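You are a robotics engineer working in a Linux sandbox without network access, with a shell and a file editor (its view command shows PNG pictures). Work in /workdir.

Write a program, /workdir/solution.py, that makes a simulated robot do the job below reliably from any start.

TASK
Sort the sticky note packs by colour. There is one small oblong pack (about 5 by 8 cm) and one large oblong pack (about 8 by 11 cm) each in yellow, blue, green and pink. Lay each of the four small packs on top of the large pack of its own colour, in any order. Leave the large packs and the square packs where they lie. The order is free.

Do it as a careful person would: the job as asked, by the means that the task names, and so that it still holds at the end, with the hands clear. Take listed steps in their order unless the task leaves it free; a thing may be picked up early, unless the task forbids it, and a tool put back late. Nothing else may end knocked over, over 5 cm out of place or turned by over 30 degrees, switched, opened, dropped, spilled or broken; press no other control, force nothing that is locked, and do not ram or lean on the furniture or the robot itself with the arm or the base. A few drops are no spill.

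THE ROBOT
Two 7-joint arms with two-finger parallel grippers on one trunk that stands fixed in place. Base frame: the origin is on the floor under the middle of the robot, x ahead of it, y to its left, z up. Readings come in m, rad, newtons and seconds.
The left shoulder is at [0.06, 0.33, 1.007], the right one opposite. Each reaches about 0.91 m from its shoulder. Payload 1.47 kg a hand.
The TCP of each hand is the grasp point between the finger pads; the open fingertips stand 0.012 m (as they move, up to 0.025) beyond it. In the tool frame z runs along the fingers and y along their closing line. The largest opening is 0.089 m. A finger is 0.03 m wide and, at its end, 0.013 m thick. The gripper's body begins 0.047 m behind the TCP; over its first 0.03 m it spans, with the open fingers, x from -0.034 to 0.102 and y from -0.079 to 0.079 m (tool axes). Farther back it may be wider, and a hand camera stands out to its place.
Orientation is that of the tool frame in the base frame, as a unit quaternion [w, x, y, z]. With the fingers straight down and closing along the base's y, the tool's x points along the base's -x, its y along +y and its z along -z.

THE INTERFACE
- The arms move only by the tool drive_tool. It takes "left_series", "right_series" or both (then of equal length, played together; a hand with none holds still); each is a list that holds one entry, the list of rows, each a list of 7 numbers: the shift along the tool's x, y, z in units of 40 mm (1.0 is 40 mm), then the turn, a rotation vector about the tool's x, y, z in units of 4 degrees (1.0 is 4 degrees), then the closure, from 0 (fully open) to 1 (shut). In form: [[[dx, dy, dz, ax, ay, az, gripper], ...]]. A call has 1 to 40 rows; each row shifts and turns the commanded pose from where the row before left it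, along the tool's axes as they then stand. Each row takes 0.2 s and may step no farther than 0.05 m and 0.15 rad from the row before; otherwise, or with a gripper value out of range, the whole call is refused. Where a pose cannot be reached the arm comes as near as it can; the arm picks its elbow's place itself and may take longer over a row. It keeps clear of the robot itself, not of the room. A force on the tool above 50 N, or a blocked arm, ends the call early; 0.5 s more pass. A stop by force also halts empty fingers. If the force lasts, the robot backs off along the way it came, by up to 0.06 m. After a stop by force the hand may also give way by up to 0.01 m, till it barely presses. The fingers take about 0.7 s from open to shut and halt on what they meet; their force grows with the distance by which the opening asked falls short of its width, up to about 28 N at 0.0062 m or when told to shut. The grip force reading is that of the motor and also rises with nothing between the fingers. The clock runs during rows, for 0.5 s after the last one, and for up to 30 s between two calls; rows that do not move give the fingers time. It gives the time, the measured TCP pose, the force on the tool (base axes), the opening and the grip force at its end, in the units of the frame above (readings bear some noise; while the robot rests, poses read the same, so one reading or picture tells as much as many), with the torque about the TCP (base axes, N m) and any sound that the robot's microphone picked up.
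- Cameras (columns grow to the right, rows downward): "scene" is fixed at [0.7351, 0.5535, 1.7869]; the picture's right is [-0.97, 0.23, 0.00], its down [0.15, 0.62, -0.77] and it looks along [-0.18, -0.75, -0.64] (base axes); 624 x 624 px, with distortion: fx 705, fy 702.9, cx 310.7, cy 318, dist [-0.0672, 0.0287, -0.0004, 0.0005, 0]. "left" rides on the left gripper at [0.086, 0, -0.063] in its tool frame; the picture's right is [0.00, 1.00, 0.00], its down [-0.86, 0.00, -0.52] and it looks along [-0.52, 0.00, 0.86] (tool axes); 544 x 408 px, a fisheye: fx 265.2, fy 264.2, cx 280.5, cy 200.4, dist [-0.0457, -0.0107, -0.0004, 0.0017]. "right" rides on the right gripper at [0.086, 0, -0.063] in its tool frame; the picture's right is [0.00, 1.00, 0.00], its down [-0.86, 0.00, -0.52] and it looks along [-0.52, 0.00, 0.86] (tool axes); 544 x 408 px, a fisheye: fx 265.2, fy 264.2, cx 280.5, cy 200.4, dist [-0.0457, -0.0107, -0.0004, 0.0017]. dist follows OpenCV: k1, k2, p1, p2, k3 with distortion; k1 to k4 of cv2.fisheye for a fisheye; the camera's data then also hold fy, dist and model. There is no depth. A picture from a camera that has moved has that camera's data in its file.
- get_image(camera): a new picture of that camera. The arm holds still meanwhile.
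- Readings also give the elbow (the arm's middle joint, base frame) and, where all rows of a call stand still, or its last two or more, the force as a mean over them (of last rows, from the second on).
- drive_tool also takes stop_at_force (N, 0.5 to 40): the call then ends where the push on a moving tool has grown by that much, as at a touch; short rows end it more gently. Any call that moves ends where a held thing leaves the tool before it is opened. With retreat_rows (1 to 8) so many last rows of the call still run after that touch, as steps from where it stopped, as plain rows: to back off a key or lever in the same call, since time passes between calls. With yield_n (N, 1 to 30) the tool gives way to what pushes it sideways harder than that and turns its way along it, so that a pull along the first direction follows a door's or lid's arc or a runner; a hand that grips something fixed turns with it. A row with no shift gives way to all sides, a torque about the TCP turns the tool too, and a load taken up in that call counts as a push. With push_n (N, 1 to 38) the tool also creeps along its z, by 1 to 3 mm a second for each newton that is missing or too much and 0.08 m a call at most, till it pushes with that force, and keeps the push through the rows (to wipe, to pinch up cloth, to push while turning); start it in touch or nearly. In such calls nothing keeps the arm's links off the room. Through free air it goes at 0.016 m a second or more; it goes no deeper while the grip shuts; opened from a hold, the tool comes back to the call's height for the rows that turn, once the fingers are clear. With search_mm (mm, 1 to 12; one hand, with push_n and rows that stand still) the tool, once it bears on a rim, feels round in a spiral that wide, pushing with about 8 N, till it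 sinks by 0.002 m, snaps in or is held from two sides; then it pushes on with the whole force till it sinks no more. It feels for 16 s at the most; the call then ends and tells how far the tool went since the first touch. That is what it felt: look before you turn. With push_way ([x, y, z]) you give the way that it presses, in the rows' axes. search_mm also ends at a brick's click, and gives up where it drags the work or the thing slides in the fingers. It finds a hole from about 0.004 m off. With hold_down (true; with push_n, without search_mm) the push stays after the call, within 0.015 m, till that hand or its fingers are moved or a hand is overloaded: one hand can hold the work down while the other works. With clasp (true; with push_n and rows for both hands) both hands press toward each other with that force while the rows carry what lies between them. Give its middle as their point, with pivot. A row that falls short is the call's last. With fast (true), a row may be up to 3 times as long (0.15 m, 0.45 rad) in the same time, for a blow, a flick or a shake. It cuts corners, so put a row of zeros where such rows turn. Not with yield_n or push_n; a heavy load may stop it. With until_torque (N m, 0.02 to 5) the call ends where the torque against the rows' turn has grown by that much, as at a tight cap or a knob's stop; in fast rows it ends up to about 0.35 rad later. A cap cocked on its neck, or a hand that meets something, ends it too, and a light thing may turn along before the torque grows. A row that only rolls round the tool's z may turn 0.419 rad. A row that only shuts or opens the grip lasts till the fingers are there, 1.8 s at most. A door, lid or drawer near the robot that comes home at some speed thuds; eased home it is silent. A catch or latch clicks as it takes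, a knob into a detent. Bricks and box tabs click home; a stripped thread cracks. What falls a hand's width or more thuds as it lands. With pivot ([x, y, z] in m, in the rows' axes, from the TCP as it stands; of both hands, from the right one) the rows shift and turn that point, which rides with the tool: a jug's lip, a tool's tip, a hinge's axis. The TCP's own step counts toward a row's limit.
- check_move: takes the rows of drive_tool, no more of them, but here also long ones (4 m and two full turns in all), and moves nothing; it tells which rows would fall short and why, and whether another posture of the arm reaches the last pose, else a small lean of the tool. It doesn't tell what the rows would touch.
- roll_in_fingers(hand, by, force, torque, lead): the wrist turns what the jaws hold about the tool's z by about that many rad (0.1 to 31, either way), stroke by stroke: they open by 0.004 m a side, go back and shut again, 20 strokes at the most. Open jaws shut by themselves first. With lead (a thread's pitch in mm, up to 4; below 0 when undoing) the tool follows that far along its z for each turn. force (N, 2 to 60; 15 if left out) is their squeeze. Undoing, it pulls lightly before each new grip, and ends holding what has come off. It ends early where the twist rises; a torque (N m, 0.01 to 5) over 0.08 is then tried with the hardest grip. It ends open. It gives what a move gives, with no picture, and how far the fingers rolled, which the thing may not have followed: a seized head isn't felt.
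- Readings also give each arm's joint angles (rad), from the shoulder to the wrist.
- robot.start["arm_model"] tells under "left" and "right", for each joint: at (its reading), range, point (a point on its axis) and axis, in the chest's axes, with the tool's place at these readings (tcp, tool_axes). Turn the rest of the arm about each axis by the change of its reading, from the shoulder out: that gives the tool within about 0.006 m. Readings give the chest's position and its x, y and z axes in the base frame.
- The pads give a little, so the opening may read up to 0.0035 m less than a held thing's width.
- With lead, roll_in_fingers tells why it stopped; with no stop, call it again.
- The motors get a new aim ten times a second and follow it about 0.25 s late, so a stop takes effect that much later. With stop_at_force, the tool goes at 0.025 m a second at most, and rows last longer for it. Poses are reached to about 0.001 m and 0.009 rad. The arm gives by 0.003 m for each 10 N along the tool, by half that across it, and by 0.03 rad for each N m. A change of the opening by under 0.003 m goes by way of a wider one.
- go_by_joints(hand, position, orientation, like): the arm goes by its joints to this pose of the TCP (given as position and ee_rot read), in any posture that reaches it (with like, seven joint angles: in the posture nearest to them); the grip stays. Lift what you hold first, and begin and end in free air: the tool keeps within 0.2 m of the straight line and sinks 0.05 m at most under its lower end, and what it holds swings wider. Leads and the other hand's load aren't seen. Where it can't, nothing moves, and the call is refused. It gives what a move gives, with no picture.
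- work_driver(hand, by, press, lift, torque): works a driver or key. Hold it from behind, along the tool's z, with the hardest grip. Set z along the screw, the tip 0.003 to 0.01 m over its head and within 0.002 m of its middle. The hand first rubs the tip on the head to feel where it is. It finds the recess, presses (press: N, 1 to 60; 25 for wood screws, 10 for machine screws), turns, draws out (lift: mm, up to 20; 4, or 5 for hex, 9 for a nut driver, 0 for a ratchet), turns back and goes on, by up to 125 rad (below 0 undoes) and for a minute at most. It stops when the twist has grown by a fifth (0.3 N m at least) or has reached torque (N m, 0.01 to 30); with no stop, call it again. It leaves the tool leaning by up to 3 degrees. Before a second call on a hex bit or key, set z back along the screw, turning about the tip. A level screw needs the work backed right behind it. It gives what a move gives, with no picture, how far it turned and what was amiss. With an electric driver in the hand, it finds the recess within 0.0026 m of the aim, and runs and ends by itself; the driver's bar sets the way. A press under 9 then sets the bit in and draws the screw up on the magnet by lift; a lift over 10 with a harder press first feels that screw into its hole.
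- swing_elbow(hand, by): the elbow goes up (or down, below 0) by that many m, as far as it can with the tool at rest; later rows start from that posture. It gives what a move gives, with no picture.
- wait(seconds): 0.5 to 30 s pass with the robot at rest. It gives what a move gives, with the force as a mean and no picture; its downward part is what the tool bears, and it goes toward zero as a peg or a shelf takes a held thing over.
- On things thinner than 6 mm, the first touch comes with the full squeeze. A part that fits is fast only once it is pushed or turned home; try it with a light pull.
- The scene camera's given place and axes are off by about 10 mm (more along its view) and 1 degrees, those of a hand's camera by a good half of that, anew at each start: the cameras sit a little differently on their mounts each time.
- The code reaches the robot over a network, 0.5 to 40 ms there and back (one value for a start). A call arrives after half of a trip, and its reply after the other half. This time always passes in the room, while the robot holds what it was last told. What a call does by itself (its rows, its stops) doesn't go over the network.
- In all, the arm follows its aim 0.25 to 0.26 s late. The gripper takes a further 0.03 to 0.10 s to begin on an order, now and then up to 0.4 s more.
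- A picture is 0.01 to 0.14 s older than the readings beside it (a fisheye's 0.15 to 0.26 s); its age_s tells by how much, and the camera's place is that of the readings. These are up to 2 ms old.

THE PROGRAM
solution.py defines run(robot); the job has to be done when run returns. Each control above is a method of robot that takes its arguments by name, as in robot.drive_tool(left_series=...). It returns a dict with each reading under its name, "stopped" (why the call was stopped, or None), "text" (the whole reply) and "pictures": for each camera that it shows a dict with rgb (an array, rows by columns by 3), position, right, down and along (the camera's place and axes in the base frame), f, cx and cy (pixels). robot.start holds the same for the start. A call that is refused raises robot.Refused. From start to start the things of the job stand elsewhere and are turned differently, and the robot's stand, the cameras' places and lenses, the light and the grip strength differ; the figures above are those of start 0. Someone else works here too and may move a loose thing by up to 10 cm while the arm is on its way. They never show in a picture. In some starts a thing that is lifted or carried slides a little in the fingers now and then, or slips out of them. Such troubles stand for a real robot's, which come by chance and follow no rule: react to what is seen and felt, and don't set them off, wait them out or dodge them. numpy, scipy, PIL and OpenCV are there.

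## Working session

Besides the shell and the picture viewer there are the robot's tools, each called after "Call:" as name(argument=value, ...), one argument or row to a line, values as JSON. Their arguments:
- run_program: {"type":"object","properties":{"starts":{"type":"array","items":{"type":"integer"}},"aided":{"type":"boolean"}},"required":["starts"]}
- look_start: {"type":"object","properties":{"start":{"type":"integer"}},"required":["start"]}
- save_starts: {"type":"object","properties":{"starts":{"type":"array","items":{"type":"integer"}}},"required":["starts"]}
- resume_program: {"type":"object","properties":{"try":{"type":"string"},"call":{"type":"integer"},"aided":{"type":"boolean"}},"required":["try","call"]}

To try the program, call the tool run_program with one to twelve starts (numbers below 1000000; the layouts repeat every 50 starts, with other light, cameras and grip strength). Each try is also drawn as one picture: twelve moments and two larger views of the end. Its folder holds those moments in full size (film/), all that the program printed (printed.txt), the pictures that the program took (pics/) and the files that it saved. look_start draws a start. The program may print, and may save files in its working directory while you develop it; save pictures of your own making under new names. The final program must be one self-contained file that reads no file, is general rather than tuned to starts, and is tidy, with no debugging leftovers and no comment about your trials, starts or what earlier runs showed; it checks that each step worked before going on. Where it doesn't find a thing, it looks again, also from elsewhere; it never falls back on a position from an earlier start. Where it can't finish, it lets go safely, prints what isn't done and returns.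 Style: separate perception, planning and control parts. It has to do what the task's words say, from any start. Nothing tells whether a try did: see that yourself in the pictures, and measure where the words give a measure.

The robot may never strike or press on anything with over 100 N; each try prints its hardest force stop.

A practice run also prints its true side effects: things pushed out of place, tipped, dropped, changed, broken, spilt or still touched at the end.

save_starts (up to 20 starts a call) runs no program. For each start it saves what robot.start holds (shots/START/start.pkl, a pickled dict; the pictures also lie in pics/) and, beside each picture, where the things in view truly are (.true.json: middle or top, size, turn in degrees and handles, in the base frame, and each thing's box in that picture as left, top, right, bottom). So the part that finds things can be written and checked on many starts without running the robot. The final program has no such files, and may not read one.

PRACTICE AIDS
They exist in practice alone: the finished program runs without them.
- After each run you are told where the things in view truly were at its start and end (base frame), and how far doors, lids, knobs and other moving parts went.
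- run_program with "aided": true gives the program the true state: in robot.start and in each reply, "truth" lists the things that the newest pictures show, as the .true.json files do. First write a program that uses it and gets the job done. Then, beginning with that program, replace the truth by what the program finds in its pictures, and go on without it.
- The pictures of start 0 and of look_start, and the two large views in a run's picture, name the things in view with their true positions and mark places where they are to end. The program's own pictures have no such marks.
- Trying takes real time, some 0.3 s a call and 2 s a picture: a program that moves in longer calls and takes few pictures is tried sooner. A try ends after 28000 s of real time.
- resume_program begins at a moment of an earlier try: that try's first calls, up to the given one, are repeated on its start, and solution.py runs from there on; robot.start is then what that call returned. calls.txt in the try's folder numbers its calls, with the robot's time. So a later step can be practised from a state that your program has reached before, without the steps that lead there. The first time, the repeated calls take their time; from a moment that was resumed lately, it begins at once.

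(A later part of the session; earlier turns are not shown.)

```bash
cd /workdir && ls && wc -l src/*.py && cat src/a_head.py src/b_perception.py
```

```text
colstat.py
common.py
devlib.py
explib.py
mont.py
pics
runs
shots
solution.py
src
start0
t_detect.py
t_plan.py
view
   66 src/a_head.py
  416 src/b_perception.py
  230 src/c_world.py
  454 src/d_planning.py
  542 src/e_control.py
 1708 total
"""Lay each small sticky note pack on the large pack of its own colour.

Perception  finds the packs and the shelf in the pictures and keeps a map of them.
Planning    picks hands, grasps and paths that are in reach and clear of the room.
Control     moves the arms, checks every step and recovers from slips.

Lengths are in m and angles in rad, in the base frame, unless noted.
"""
import itertools
from dataclasses import dataclass, replace

import cv2
import numpy as np
from scipy.optimize import least_squares, linprog
from scipy.spatial.transform import Rotation

HANDS = ("left", "right")
COLOURS = ("yellow", "blue", "green", "pink")
UP = np.array([0.0, 0.0, 1.0])
DEG = np.pi / 180

# The packs: length and width of the coloured top, thickness, and how far the wrapper stands out.
SIZES = {"small": (0.076, 0.051), "square": (0.076, 0.076), "large": (0.102, 0.076)}
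THICKNESS = 0.010
WRAPPER = 0.002
BACKING = 0.007
NOMINAL_COUNTER_HEIGHT = 0.92

# The gripper, in the tool frame.
MAX_OPENING = 0.089
FINGER_HALF_WIDTH = 0.015
FINGER_THICKNESS = 0.013
GRIP_WIDTH = SIZES["small"][1] + 2 * WRAPPER


def wrap(angle, period=2 * np.pi):
    return (angle + period / 2) % period - period / 2


def direction(angle):
    return np.array([np.cos(angle), np.sin(angle)])


def bearing(vector):
    return np.arctan2(vector[..., 1], vector[..., 0])


def turned(heading, roll=0.0, pitch=0.0):
    """Axes turned about the vertical, then about their own x, then about their own y."""
    angles = np.array(np.broadcast_arrays(heading, roll, pitch), float)
    (ch, cr, cp), (sh, sr, sp) = np.cos(angles), np.sin(angles)
    axes = np.array([[ch * cp - sh * sr * sp, -sh * cr, ch * sp + sh * sr * cp],
                     [sh * cp + ch * sr * sp, ch * cr, sh * sp - ch * sr * cp],
                     [-cr * sp, sr, cr * cp]])
    return axes.transpose(*range(2, axes.ndim), 0, 1)


def fingertip_reach(opening):
    """How far the fingertips stand beyond the TCP; they swing forward as they close."""
    link = 0.055
    sine = 0.645 - (MAX_OPENING - opening) / 2 / link
    return 0.0125 + link * (np.sqrt(1 - sine ** 2) - 0.764)


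def box_points(xs, ys, zs):
    return np.array(list(itertools.product(xs, ys, zs)), float)


# ======================================================================================
# Perception
# ======================================================================================

OTHER, GLARE, UNSEEN = len(COLOURS), len(COLOURS) + 1, len(COLOURS) + 2
CORNER_SIGNS = np.array([[1, 1], [-1, 1], [-1, -1], [1, -1]], float)


@dataclass(eq=False)
class Pack:
    """A pack; its pose is the middle of its top face, then heading, roll and pitch."""
    colour: str
    kind: str
    pose: np.ndarray
    grain: float = np.inf       # size of a pixel on it in the picture that gave the pose

    @property
    def xy(self):
        return self.pose[:2]

    @property
    def heading(self):
        return self.pose[3]

    @property
    def axes(self):
        return turned(*self.pose[3:])

    @property
    def half(self):
        return np.array(SIZES[self.kind]) / 2

    def on_top(self, local):
        """Points of the top face's plane, given along the pack's length and width."""
        return self.pose[:3] + local @ self.axes[:, :2].T

    def corners(self, margin=0.0):
        return self.on_top(CORNER_SIGNS * (self.half + margin))

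    def grid(self, inset=0.004, count=9):
        steps = np.linspace(-1, 1, count)
        return self.on_top(np.array(list(itertools.product(steps, steps))) * (self.half - inset))

    def local(self, points):
        """Points in the pack's own frame."""
        return (points - self.pose[:3]) @ self.axes

    def at(self, pose):
        return replace(self, pose=np.array(pose, float))

    def overlap(self, other, margin=0.0):
        """Corners of the area that both packs cover, seen from above."""
        if np.linalg.norm(self.xy - other.xy) > 0.13 + 2 * margin:
            return np.zeros((0, 2))
        outlines = [np.float32(1000 * (p.corners(margin)[:, :2] - self.xy)) for p in (self, other)]
        area, polygon = cv2.intersectConvexConvex(*outlines)
        return polygon.reshape(-1, 2) / 1000 + self.xy if area > 1 else np.zeros((0, 2))


def label_pixels(rgb):
    """The pack colour, OTHER or GLARE, for each pixel of a white-balanced picture."""
    hue, saturation, value = cv2.split(cv2.cvtColor(cv2.GaussianBlur(rgb, (3, 3), 0.7), cv2.COLOR_RGB2HSV))
    chroma = saturation * value
    labels = np.full(hue.shape, OTHER, np.uint8)
    labels[value > 0.78] = GLARE
    rules = {
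        "green": (hue > 62) & (hue < 150) & (saturation > 0.11) & (chroma > 0.06),
        "yellow": (hue > 38) & (hue < 70) & (saturation > 0.33 + np.clip(hue - 58, 0, None) / 80) & (chroma > 0.11),
        "blue": (hue > 170) & (hue < 218) & (saturation > 0.17) & (chroma > 0.105),
        "pink": ((hue > 330) | (hue < 20)) & (saturation > 0.14) & (saturation < 0.56) & (chroma > 0.1),
    }
    for colour, rule in rules.items():
        labels[rule & (value > 0.22)] = COLOURS.index(colour)
    return labels


def white_balanced(rgb):
    """The picture with its colour cast taken out, judged by the greyish surfaces."""
    rgb = rgb.astype(np.float32) / 255
    pixels = cv2.blur(rgb, (5, 5))[::4, ::4].reshape(-1, 3)
    top, low = pixels.max(1), pixels.min(1)
    grey = pixels[(top > 0.15) & (top < 0.9) & (top - low < 0.35 * top)]
    if len(grey) < 100:
        return rgb
    cast = np.median(grey / grey.mean(1, keepdims=True), axis=0)
    gain = 1 + (1 / cast - 1) * np.clip((1 - rgb.min(2, keepdims=True)) / 0.15, 0, 1)
    return np.clip(rgb * gain, 0, 1).astype(np.float32)


@dataclass(eq=False)
class Mount:
    """How a camera truly sits, against its given place, and how far bright edges bloom (px)."""
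    turn: tuple = (0.0, 0.0, 0.0)
    shift: tuple = (0.0, 0.0, 0.0)
    bloom: float = 0.0


class View:
    """One picture with its camera's geometry."""

    def __init__(self, picture, mount, tool=None, opening=None):
        self.rgb = white_balanced(picture["rgb"])
        self.focal = np.array([picture["f"], picture.get("fy", picture["f"])], float)
        self.centre = np.array([picture["cx"], picture["cy"]], float)
        self.dist = np.array(picture.get("dist", np.zeros(5)), float)
        self.fisheye = picture.get("model") == "fisheye"
        self.given_place = np.array(picture["position"], float)
        u, _, vt = np.linalg.svd(np.array([picture["right"], picture["down"], picture["along"]]).T)
        self.given_axes = u @ vt
        self.set_mount(mount)
        self.labels = label_pixels(self.rgb)
        if self.fisheye:
            self._hide_lens_rim()
        if tool is not None:
            self._hide_gripper(*tool, opening)

    def set_mount(self, mount):
        self.mount = mount
        self.axes = self.given_axes @ Rotation.from_rotvec(mount.turn).as_matrix()
        self.place = self.given_place + self.given_axes @ mount.shift

    def _hide_lens_rim(self):
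        rows, columns = np.indices(self.labels.shape)
        radius = np.hypot(columns - self.centre[0], rows - self.centre[1])
        self.labels[radius > 0.97 * self.focal[0]] = UNSEEN

    def _hide_gripper(self, position, axes, opening):
        inner, tip = opening / 2, fingertip_reach(opening)
        parts = [box_points([-0.038, 0.038], [y, y + 0.02], [-0.06, -0.036]) for y in np.arange(-0.06, 0.05, 0.02)]
        for side in (-1, 1):
            parts.append(box_points([-0.016, 0.016], side * np.array([inner, inner + 0.015]), [-0.03, tip + 0.001]))
            parts.append(box_points([-0.02, 0.02], side * np.array([inner - 0.004, inner + 0.03]), [-0.045, tip - 0.03]))
            parts.append(box_points([-0.012, 0.012], side * np.array([inner, 0.09]), [-0.06, -0.025]))
        for part in parts:
            outline = cv2.convexHull(np.int32(self.project(position + part @ axes.T)))
            cv2.fillConvexPoly(self.labels, outline, UNSEEN)
            cv2.polylines(self.labels, [outline], True, UNSEEN, 3)

    def _distort(self, flat):
        k1, k2, p1, p2, k3 = self.dist
        x, y = flat[..., 0], flat[..., 1]
        r2 = x * x + y * y
        gain = 1 + r2 * (k1 + r2 * (k2 + r2 * k3))
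        return np.stack([x * gain + 2 * p1 * x * y + p2 * (r2 + 2 * x * x),
                         y * gain + p1 * (r2 + 2 * y * y) + 2 * p2 * x * y], axis=-1)

    def _fisheye_gain(self, angle):
        return np.polyval([*self.dist[3::-1], 1.0], angle ** 2)

    def project(self, points):
        seen = (points - self.place) @ self.axes
        if self.fisheye:
            radius = np.maximum(np.linalg.norm(seen[..., :2], axis=-1, keepdims=True), 1e-9)
            angle = np.minimum(np.arctan2(radius, seen[..., 2:]), 1.6)
            flat = seen[..., :2] / radius * angle * self._fisheye_gain(angle)
        else:
            flat = self._distort(np.clip(seen[..., :2] / np.maximum(seen[..., 2:], 1e-3), -1.5, 1.5))
        return flat * self.focal + self.centre

    def rays(self, pixels):
        """Unit rays through pixels, in the camera's own axes."""
        flat = (pixels - self.centre) / self.focal
        if self.fisheye:
            radius = np.maximum(np.linalg.norm(flat, axis=-1, keepdims=True), 1e-9)
            angle = radius
            for _ in range(10):
                angle = np.minimum(radius / self._fisheye_gain(angle), 1.6)
            return np.concatenate([flat / radius * np.sin(angle), np.cos(angle)], axis=-1)
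        guess = flat
        for _ in range(10):
            guess = guess + flat - self._distort(guess)
        rays = np.concatenate([guess, np.ones_like(guess[..., :1])], axis=-1)
        return rays / np.linalg.norm(rays, axis=-1, keepdims=True)

    def on_level(self, pixels, height):
        """Where the rays through pixels meet a level plane."""
        rays = self.rays(pixels) @ self.axes.T
        return self.place + rays * (height - self.place[2]) / np.minimum(rays[..., 2:], -0.02)

    def sample(self, points):
        """Colours and labels at points in space."""
        pixels = self.project(points).astype(np.float32)
        maps = pixels.reshape(-1, pixels.shape[-2], 2)
        colours = cv2.remap(self.rgb, maps, None, cv2.INTER_LINEAR, borderMode=cv2.BORDER_REPLICATE)
        labels = cv2.remap(self.labels, maps, None, cv2.INTER_NEAREST, borderValue=UNSEEN)
        return colours.reshape(points.shape), labels.reshape(points.shape[:-1])

    def grain(self, point):
        """Length that one pixel covers on a level surface at this point, the worse way."""
        offset = point - self.place
        return (offset @ offset) / max(-offset[2], 1e-3) / self.focal[0]


# ---- fitting a pack's pose to the edges of its top face ------------------------------

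EDGE_SAMPLES = 10
# How far a fit may stray from its guess: on the counter, level at a doubtful height, or leaning on something.
FLAT = np.array([0.02, 0.02, 1e-4, 0.3, 1e-3, 1e-3])
LEVEL = np.array([0.05, 0.05, 0.008, 0.3, 0.012, 0.012])
LEANING = np.array([0.02, 0.02, 0.003, 0.3, 0.07, 0.07])


@dataclass
class Edges:
    """Points found on a pack's outline in one view."""
    view: View
    rays: np.ndarray        # in the camera's axes
    sides: np.ndarray       # the side that each ray belongs to
    visible: np.ndarray     # how many samples of each side were in sight

    def misfit(self, pack):
        """How far outside the pack's outline each point lies, in pixels."""
        corners = (pack.corners() - self.view.place) @ self.view.axes
        a, b = corners, corners[[1, 2, 3, 0]]
        normals = a[:, [1, 2, 0]] * b[:, [2, 0, 1]] - a[:, [2, 0, 1]] * b[:, [1, 2, 0]]
        normals /= np.sqrt((normals ** 2).sum(axis=1, keepdims=True))
        return np.sum(normals[self.sides] * self.rays, axis=1) * self.view.focal[0] - self.view.mount.bloom



def find_edges(view, pack, reach, covers=()):
    """Search across each side of the top face, from the inside, for the first clear change of colour."""
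    grain = np.linalg.norm(pack.pose[:3] - view.place) / view.focal[0]
    step = grain / 2
    count = int(max(reach / step, 4)) + 4
    across = np.arange(-count, count + 1) * step
    starts = CORNER_SIGNS * pack.half
    spans = np.roll(starts, -1, axis=0) - starts
    along = spans / np.linalg.norm(spans, axis=1, keepdims=True)
    outward = np.stack([along[:, 1], -along[:, 0]], axis=1)
    feet = starts[:, None] + np.linspace(0.08, 0.92, EDGE_SAMPLES)[None, :, None] * spans[:, None]
    lines = feet[:, :, None] + across[None, None, :, None] * outward[:, None, None]
    samples = [view.sample(pack.on_top(lines + shift * along[:, None, None])) for shift in (0, -0.0015, 0.0015)]
    colours, labels = np.mean([s[0] for s in samples], axis=0), samples[0][1]

    in_sight = (labels[:, :, count - 4:count + 5] != UNSEEN).all(axis=2)
    for cover in covers:
        in_sight &= ~hidden_by(view, cover, pack.on_top(feet))
    change = np.linalg.norm(colours[:, :, 2:] - colours[:, :, :-2], axis=3)
    change /= np.linalg.norm(colours[:, :, :count].mean(axis=2), axis=2)[..., None] + 0.05
    middle = change[:, :, 1:-1]
    peaks = (middle >= change[:, :, :-2]) & (middle > change[:, :, 2:])
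    peaks &= middle > np.maximum(0.3 * middle.max(axis=2, keepdims=True), 0.018)
    inside = np.isin(labels, (COLOURS.index(pack.colour), GLARE))
    peaks[:, :, :2] = False
    peaks[:, :, 2:] &= inside[:, :, :-6] & (labels[:, :, 6:] != UNSEEN)

    sides, spots = np.nonzero(in_sight & peaks.any(axis=2))
    first = peaks[sides, spots].argmax(axis=1)
    before, peak, after = (change[sides, spots, first + k] for k in range(3))
    offset = across[first + 2] + step * (before - after) / (2 * (before - 2 * peak + after) - 1e-9)
    points = pack.on_top(feet[sides, spots] + offset[:, None] * outward[sides])
    rays = (points - view.place) @ view.axes
    return Edges(view, rays / np.linalg.norm(rays, axis=1, keepdims=True), sides, in_sight.sum(axis=1))


def hidden_by(view, cover, points):
    """Which points the camera cannot see because another pack is in the way."""
    eye, targets = cover.local(view.place), cover.local(points)
    hidden = np.zeros(points.shape[:-1], bool)
    for level in (0.0, -THICKNESS):
        share = (eye[2] - level) / np.maximum(eye[2] - targets[..., 2], 1e-6)
        crossing = eye[:2] + share[..., None] * (targets[..., :2] - eye[:2])
        hidden |= (share < 1.02) & (np.abs(crossing) < cover.half + 0.004).all(axis=-1)
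    return hidden


class Fit:
    """A pack's pose together with the evidence for it."""

    def __init__(self, pack, edges):
        self.pack, self.edges = pack, edges
        agrees = np.abs(edges.misfit(pack)) < 1.2
        support = np.bincount(edges.sides[agrees], minlength=4)
        self.agreement = support.sum() / max(edges.visible.sum(), 1)
        # Firm: enough of the outline shows to fix the pose of a pack of known size.
        self.firm = self.agreement > 0.6 and (support >= 3).sum() >= 3 and support.sum() >= 18
        # Complete: all four sides show, so the size is beyond doubt too.
        self.complete = self.agreement > 0.7 and support.min() >= 3


def fit_pack(view, guess, leeway, covers=(), reaches=(0.006, 0.003, 0.0015)):
    """Move a guessed pack until its outline lies on the edges in the picture."""
    pack = guess
    for reach in reaches:
        edges = find_edges(view, pack, reach, covers)
        if len(edges.sides) < 8:
            break
        tolerance = max(0.5, 0.25 * reach / view.grain(pack.pose[:3]))

        def residuals(stray):
            misfit = edges.misfit(guess.at(guess.pose + stray * leeway)) / tolerance
            return np.r_[np.sign(misfit) * np.sqrt(np.log1p(misfit ** 2)), stray]

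        stray = least_squares(residuals, (pack.pose - guess.pose) / leeway, method="lm", max_nfev=100,
                              xtol=1e-4, ftol=1e-4).x
        pack = guess.at(guess.pose + stray * leeway)
    pack = replace(pack, grain=view.grain(pack.pose[:3]))
    return Fit(pack, edges)


# ---- searching for packs -------------------------------------------------------------

CELL = 0.0015


def level_grid(centre, height, half, cell, heading=0.0):
    steps = np.arange(-round(half / cell), round(half / cell) + 1) * cell
    u, v = np.meshgrid(steps, steps)
    axes = turned(heading)
    return np.r_[centre[:2], height] + u[..., None] * axes[:, 0] + v[..., None] * axes[:, 1]


class Patch:
    """A part of a view, redrawn as seen from straight above, for finding rectangles of one colour."""

    def __init__(self, view, colour, centre, height, half):
        self.colour = colour
        self.points = level_grid(centre, height, half, CELL)
        self.rgb, self.labels = view.sample(self.points)
        self.own = self.labels == COLOURS.index(colour)
        self.free = self.own.copy()                         # not yet put down to any pack
        self.fresh_edges = np.ones(self.own.shape, bool)    # not on the outline of a known pack
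        self.view = view
        self.span = int(np.clip(round(view.grain(np.r_[centre[:2], height]) / CELL), 1, 3))

    def explain(self, pack):
        """Put down to a known pack the area that it covers in the picture."""
        top = pack.corners()
        outlines = []
        for corners in (top, np.r_[top, top - THICKNESS * pack.axes[:, 2]]):
            rays = corners - self.view.place
            spots = self.view.place + rays * (self.points[0, 0, 2] - self.view.place[2]) / rays[:, 2:]
            outlines.append(cv2.convexHull(np.int32(np.round((spots - self.points[0, 0])[:, :2] / CELL))))
        mask = np.zeros(self.own.shape, np.uint8)
        cv2.fillConvexPoly(mask, outlines[1], 1)
        cv2.polylines(mask, outlines[1:], True, 1, 2 * self.span + 1)
        self.free &= mask == 0
        cv2.fillConvexPoly(mask, outlines[0], 0)
        cv2.polylines(mask, outlines, True, 1, 2 * self.span + 1)
        self.fresh_edges &= mask == 0

    def free_area(self):
        return cv2.erode(self.free.astype(np.uint8), np.ones((3, 3), np.uint8)).sum() * CELL ** 2

    def best_rectangle(self, kinds):
        """The pack whose outline best lies on edges and whose inside takes up most of the free colour."""
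        size = self.own.shape[0]
        worth = np.select([self.own, self.labels == OTHER], [0.0, -1.5], -0.15)
        free_cells = np.clip(self.free.sum(), *(np.prod(SIZES[kind]) / CELL ** 2 for kind in ("small", "large")))
        layers = np.dstack([worth, self.fresh_edges, self.labels != UNSEEN, self.free]).astype(np.float32)
        brightness = np.linalg.norm(np.median(self.rgb[self.own], axis=0))
        best_score, best = 0.1, None
        for heading in np.arange(0, 90, 4) * DEG:
            warp = cv2.getRotationMatrix2D(((size - 1) / 2,) * 2, heading / DEG, 1)
            rgb = cv2.warpAffine(self.rgb, warp, (size, size), borderMode=cv2.BORDER_REPLICATE)
            worth, fresh, seen, free = cv2.split(cv2.warpAffine(layers, warp, (size, size), borderValue=(-1, 0, 0, 0)))
            edges = []
            for axis in (1, 0):
                step = np.roll(rgb, self.span, axis) - np.roll(rgb, -self.span, axis)
                contrast = np.sqrt(np.einsum("ijk,ijk->ij", step, step)) / brightness
                edges.append(np.where(seen > 0.99, contrast / (contrast + 0.12) * (0.4 + 0.6 * fresh), 0.3))
            for kind, crosswise in itertools.product(kinds, (0, 1)):
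                dx, dy = np.roll(np.round(np.array(SIZES[kind]) / 2 / CELL).astype(int), crosswise)
                upright = cv2.blur(edges[0].astype(np.float32), (1, 2 * dy - 3))
                level = cv2.blur(edges[1].astype(np.float32), (2 * dx - 3, 1))
                score = (np.roll(upright, dx, 1) + np.roll(upright, -dx, 1)
                         + np.roll(level, dy, 0) + np.roll(level, -dy, 0)) / 4
                score += cv2.blur(worth + free * np.float32(2.4 * dx * dy / free_cells), (2 * dx - 3, 2 * dy - 3))
                score = score[dy:size - dy, dx:size - dx]
                row, column = np.unravel_index(score.argmax(), score.shape)
                if score[row, column] > best_score:
                    offset = (np.array([column + dx, row + dy, 0]) - [(size - 1) / 2, (size - 1) / 2, 0]) * CELL
                    middle = self.points[size // 2, size // 2] + turned(heading) @ offset
                    pose = np.r_[middle, heading + crosswise * np.pi / 2, 0, 0]
                    best_score, best = score[row, column], Pack(self.colour, kind, pose)
        return best


def colour_blobs(view, height, max_grain):
    """Colour, middle and half size of each patch of pack colour that could lie on the counter."""
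    for index, colour in enumerate(COLOURS):
        mask = cv2.morphologyEx(np.uint8(view.labels == index), cv2.MORPH_OPEN, np.ones((3, 3), np.uint8))
        for outline in cv2.findContours(mask, cv2.RETR_EXTERNAL, cv2.CHAIN_APPROX_NONE)[0]:
            spots = view.on_level(outline[:, 0].astype(float), height)
            low, high = spots.min(axis=0), spots.max(axis=0)
            middle, half = (low + high) / 2, (high - low).max() / 2
            area = cv2.contourArea(np.float32(spots[:, :2]))
            if area > 5e-4 and half < 0.16 and view.grain(middle) < max_grain:
                yield colour, middle, half


def detect_packs(view, height, known=(), max_grain=0.006):
    """Fits of the packs in a view that the known ones do not account for."""
    found = []
    for colour, middle, half in colour_blobs(view, height, max_grain):
        patch = Patch(view, colour, middle, height, max(half + 0.03, 0.085))
        patch.free &= (np.abs(patch.points - middle)[..., :2] < half + 0.01).all(axis=2)
        for pack in [*known, *(fit.pack for fit in found)]:
            if np.linalg.norm(pack.xy - middle[:2]) < 0.3:
                patch.explain(pack)
        while patch.free_area() > 4e-4:
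            area, guess = patch.free_area(), patch.best_rectangle(SIZES)
            if guess is None:
                break
            fits = (fit_pack(view, guess, leeway) for leeway in ([LEVEL, LEANING] if guess.kind == "small" else [LEVEL]))
            fit = next((fit for fit in fits if fit.complete), None)
            if fit is None:
                break
            patch.explain(fit.pack)
            if patch.free_area() > area - 3e-4:
                break
            found.append(fit)
    return found
```

```bash
cd /workdir && cat src/c_world.py
```

```text
def merge_sightings(packs):
    """One pack for each thing seen; where sightings disagree, the sharpest one counts."""
    merged = []
    for pack in sorted(packs, key=lambda p: p.grain):
        rivals = [p for p in merged if p.colour == pack.colour]
        if not any(np.linalg.norm(p.xy - pack.xy) < 0.06 or p.kind == pack.kind != "square" for p in rivals):
            merged.append(pack)
    return merged


def calibrate(views, height, height_doubt):
    """The mount of a hand camera and the counter's height, from several views of the same flat packs."""
    sightings = [[fit.pack for fit in detect_packs(view, height + THICKNESS, max_grain=0.003)] for view in views]
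    seen = merge_sightings(itertools.chain(*sightings))
    marks = [p for p in seen if not any(len(p.overlap(q, WRAPPER)) for q in seen if q is not p)]
    tracks = []
    for mark in marks:
        track = []
        for view, packs in zip(views, sightings):
            for pack in packs:
                if (pack.colour, pack.kind) == (mark.colour, mark.kind) and np.linalg.norm(pack.xy - mark.xy) < 0.04:
                    quarter_turns = round((mark.heading - pack.heading) / (np.pi / 2))
                    level = np.r_[pack.pose[:3], pack.heading + quarter_turns * np.pi / 2, 0, 0]
                    track.append(fit_pack(view, pack.at(level), LEVEL).edges)
        if len(track) >= 2:
            tracks.append((mark, track))
    if len(tracks) < 2:
        return None
    doubt = np.r_[[0.012] * 3, [0.005] * 3, 0.3, height_doubt]

    def unpack(x):
        mount, level = Mount(*np.split(x[:6] * doubt[:6], 2), x[6] * doubt[6]), height + x[7] * doubt[7]
        for view in views:
            view.set_mount(mount)
        poses = [[*(mark.xy + 0.01 * stray[:2]), level + THICKNESS, mark.heading + 0.1 * stray[2], 0, 0]
                 for (mark, _), stray in zip(tracks, x[8:].reshape(-1, 3))]
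        return mount, level, poses

    def residuals(x):
        packs = [mark.at(pose) for (mark, _), pose in zip(tracks, unpack(x)[2])]
        return np.concatenate([0.6 * x[:8]] + [edges.misfit(pack) for pack, (_, track) in zip(packs, tracks)
                                               for edges in track])

    x = np.zeros(8 + 3 * len(tracks))
    for loss, scale in (("soft_l1", 1.0), ("cauchy", 0.6)):
        x = least_squares(residuals, x, loss=loss, f_scale=scale, max_nfev=30, ftol=1e-5).x
    if np.median(np.abs(residuals(x))) > 0.6:
        return None
    return unpack(x)[:2]


class Shelf:
    """The fixtures round the packs, placed by the row of large packs that lies along the back panel.

    'Along' counts from the raised neighbouring shelf at the row's end, 'depth' from the back panel.
    """
    SAFE_DEPTH = 0.24       # a pack whose middle is within this depth lies well on the shelf
    FRONT = 0.33            # nothing of the shelving stands out farther than this
    STEP_HEIGHT = 0.052     # the neighbouring shelf,
    GOODS = (0.03, 0.125)   # how far back on it its goods begin, and their height
    DISPLAY_HEIGHT = 0.30   # what stands on the shelf beyond the packs

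    def __init__(self, packs, doubt):
        self.doubt = doubt
        row = np.array([p.xy for p in packs if p.kind == "large"])
        along = self._line_through(row)
        middle = row.mean(axis=0)
        if sum((p.xy - middle) @ along for p in packs if p.kind != "large") < 0:
            along = -along
        inward = np.array([along[1], -along[0]])
        self.along_axis, self.inward = along, inward * np.sign(inward @ middle)
        corners = np.concatenate([p.corners(WRAPPER)[:, :2] for p in packs])
        self.panel = (corners @ self.inward).max()
        self.start = (corners @ along).min() - 0.008
        self.length = max(self.along(corners).max(), *(self.along(p.xy) + 0.25 for p in packs if p.kind != "square"))
        outside = np.array([p.xy for p in packs if self.depth(p.xy) > self.SAFE_DEPTH + 0.02]).reshape(-1, 2)
        self.table_start = self.along(outside).min(initial=self.length)
        self.table_depth = self.depth(outside).max(initial=self.SAFE_DEPTH)

    @staticmethod
    def _line_through(points):
        """Direction of a row in which one pack may be out of line."""
        groups = [np.array(g) for g in itertools.combinations(points, min(3, len(points)))]
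        fits = [np.linalg.svd(g - g.mean(axis=0))[1:] for g in groups]
        return min(fits, key=lambda fit: (fit[0][1] + 0.003) / fit[0][0])[1][0]

    @property
    def facing(self):
        return bearing(self.inward)

    def along(self, points):
        return points[..., :2] @ self.along_axis - self.start

    def depth(self, points):
        return self.panel - points[..., :2] @ self.inward

    def point(self, along, depth):
        return (self.start + along) * self.along_axis + (self.panel - depth) * self.inward

    def carries(self, points):
        """Whether a pack let go here would land on the shelf or on the table that joins it."""
        along, depth = self.along(points), self.depth(points)
        on_table = (along > self.table_start - 0.005) & (depth < self.table_depth + 0.02)
        return (along > 0) & (along < self.length) & ((depth < self.SAFE_DEPTH) | on_table)

    def clearance(self, points, counter):
        """Distance of points from the back panel and from what stands at both ends of the shelf."""
        along, depth, height = self.along(points), self.depth(points), points[..., 2] - counter
        front = depth - self.FRONT
        step = np.maximum(along, height - self.STEP_HEIGHT)
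        goods = np.maximum(along + self.GOODS[0], height - self.GOODS[1])
        display = np.maximum(self.length - along, height - self.DISPLAY_HEIGHT)
        return np.minimum(depth, np.maximum(front, np.minimum.reduce([step, goods, display]))) - self.doubt


class World:
    """The map: the counter's height, the shelf and the packs as last seen."""
    SHARP = 0.0026          # coarser views than this change nothing in the map

    def __init__(self):
        self.height = NOMINAL_COUNTER_HEIGHT
        self.shelf = None
        self.packs = []

    def find(self, kind, colour):
        return next((p for p in self.packs if (p.kind, p.colour) == (kind, colour)), None)

    def others(self, pack):
        return [p for p in self.packs if p is not pack]

    def above(self, pack):
        """The packs that lie on this one."""
        return [p for p in self.others(pack) if p.pose[2] > pack.pose[2] + 0.002 and len(p.overlap(pack))]

    def resting(self, pack, among):
        """The pack as it would settle at its place, on the counter and on the packs under it."""
        props = [np.c_[pack.corners(WRAPPER)[:, :2], np.full(4, self.height)]]
        for other in among if pack.kind == "small" else []:
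            spots = pack.overlap(other, WRAPPER)
            normal = other.axes[:, 2]
            props.append(np.c_[spots, other.pose[2] - (spots - other.xy) @ normal[:2] / normal[2]])
        props = np.concatenate(props)
        if len(props) == 4:
            return pack.at([*pack.xy, self.height + THICKNESS, pack.heading, 0, 0])
        spots = (props[:, :2] - pack.xy) @ turned(pack.heading)[:2, :2]
        floor, slope_x, slope_y = linprog([1, 0, 0], -np.c_[np.ones(len(spots)), spots], -props[:, 2],
                                          bounds=(None, None)).x
        return pack.at([*pack.xy, floor + THICKNESS, pack.heading, np.arctan(slope_y), -np.arctan(slope_x)])

    def refit(self, view, pack, among, held=()):
        """Fit a pack near its known place, allowing for what it lies on and what lies on it."""
        near = [p for p in among if np.linalg.norm(p.xy - pack.xy) < 0.15]
        covers = [p for p in near if p.pose[2] > pack.pose[2] + 0.002] + list(held)
        under = [p for p in near if p not in covers and len(p.overlap(pack, BACKING))]
        if pack.kind != "small" or not under:
            return fit_pack(view, self.resting(pack, []), FLAT, covers)
        fits = [fit_pack(view, guess, LEANING, covers) for guess in (self.resting(pack, under), pack)]
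        return max(fits, key=lambda fit: fit.agreement)

    def presence(self, view, pack, held=()):
        """The share of a pack's top that is in sight, and the share of that which shows its colour."""
        points = pack.grid()
        labels = view.sample(points)[1]
        in_sight = labels != UNSEEN
        for cover in [*self.above(pack), *held]:
            in_sight &= ~hidden_by(view, cover, points)
        labels = labels[in_sight]
        own = np.isin(labels, (COLOURS.index(pack.colour), GLARE))
        stranger = (labels < OTHER) & ~own & (pack.kind != "small")
        return in_sight.mean(), (own.sum() + stranger.sum()) / max(len(labels), 1) * own.any()

    def update(self, view, held=()):
        """Bring the map up to date with a view; returns the packs that it confirms."""
        confirmed, doubtful = [], []
        for pack in sorted(self.packs, key=lambda p: -p.pose[2]):
            in_sight, coloured = self.presence(view, pack, held)
            if view.grain(pack.pose[:3]) > self.SHARP or in_sight < 0.3:
                continue
            fit = self.refit(view, pack, self.others(pack), held)
            if fit.firm and self.presence(view, fit.pack, held)[1] > 0.85:
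                moved = np.linalg.norm(fit.pack.corners() - pack.corners(), axis=1).max() > 0.004
                if moved or fit.pack.grain < 1.3 * pack.grain:
                    pack.pose, pack.grain = fit.pack.pose, fit.pack.grain
                confirmed.append(pack)
            elif coloured < 0.8:
                self.packs.remove(pack)
            else:
                doubtful.append(pack)
        for fit in detect_packs(view, self.height + THICKNESS, [*self.packs, *held], self.SHARP):
            pack = self.refit(view, fit.pack, self.packs, held).pack
            namesake = self.find(pack.kind, pack.colour) if pack.kind != "square" else None
            carried = any((p.kind, p.colour) == (pack.kind, pack.colour) for p in held)
            if carried or (namesake is not None and namesake not in doubtful) or not self.holds(pack):
                continue
            self.packs = self.others(namesake) + [pack]
            confirmed.append(pack)
        return confirmed

    def holds(self, pack):
        """Whether a pack could lie at this place at all."""
        shelf = self.shelf
        return shelf.depth(pack.xy) > -shelf.doubt and shelf.along(pack.xy) > -shelf.doubt

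    def recover(self, view, colour, near):
        """Find a small pack that lies partly or wholly on other packs, even on its own colour."""
        fits = []
        for lift in (0.003, 0.010):
            patch = Patch(view, colour, near, self.height + THICKNESS + lift, 0.16)
            if patch.own.sum() * CELL ** 2 < 0.002:
                continue
            for pack in self.packs:
                if np.linalg.norm(pack.xy - near[:2]) < 0.25:
                    patch.explain(pack)
            guess = patch.best_rectangle(["small"])
            if guess is not None:
                fits.append(self.refit(view, self.resting(guess, self.packs), self.packs))
        fits = [fit for fit in fits if fit.firm and self.holds(fit.pack) and self.presence(view, fit.pack)[1] > 0.85]
        if fits:
            self.packs.append(max(fits, key=lambda fit: fit.agreement).pack)
        return bool(fits)

    def stack_error(self, colour):
        """How far the small pack's middle is from the large one's; infinite unless it lies flat on it."""
        small, large = self.find("small", colour), self.find("large", colour)
        if small is None or large is None:
            return np.inf
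        flat = abs(small.pose[2] - large.pose[2] - THICKNESS) < 0.005 and small.axes[2, 2] > np.cos(7 * DEG)
        return np.linalg.norm(small.xy - large.xy) if flat else np.inf
```

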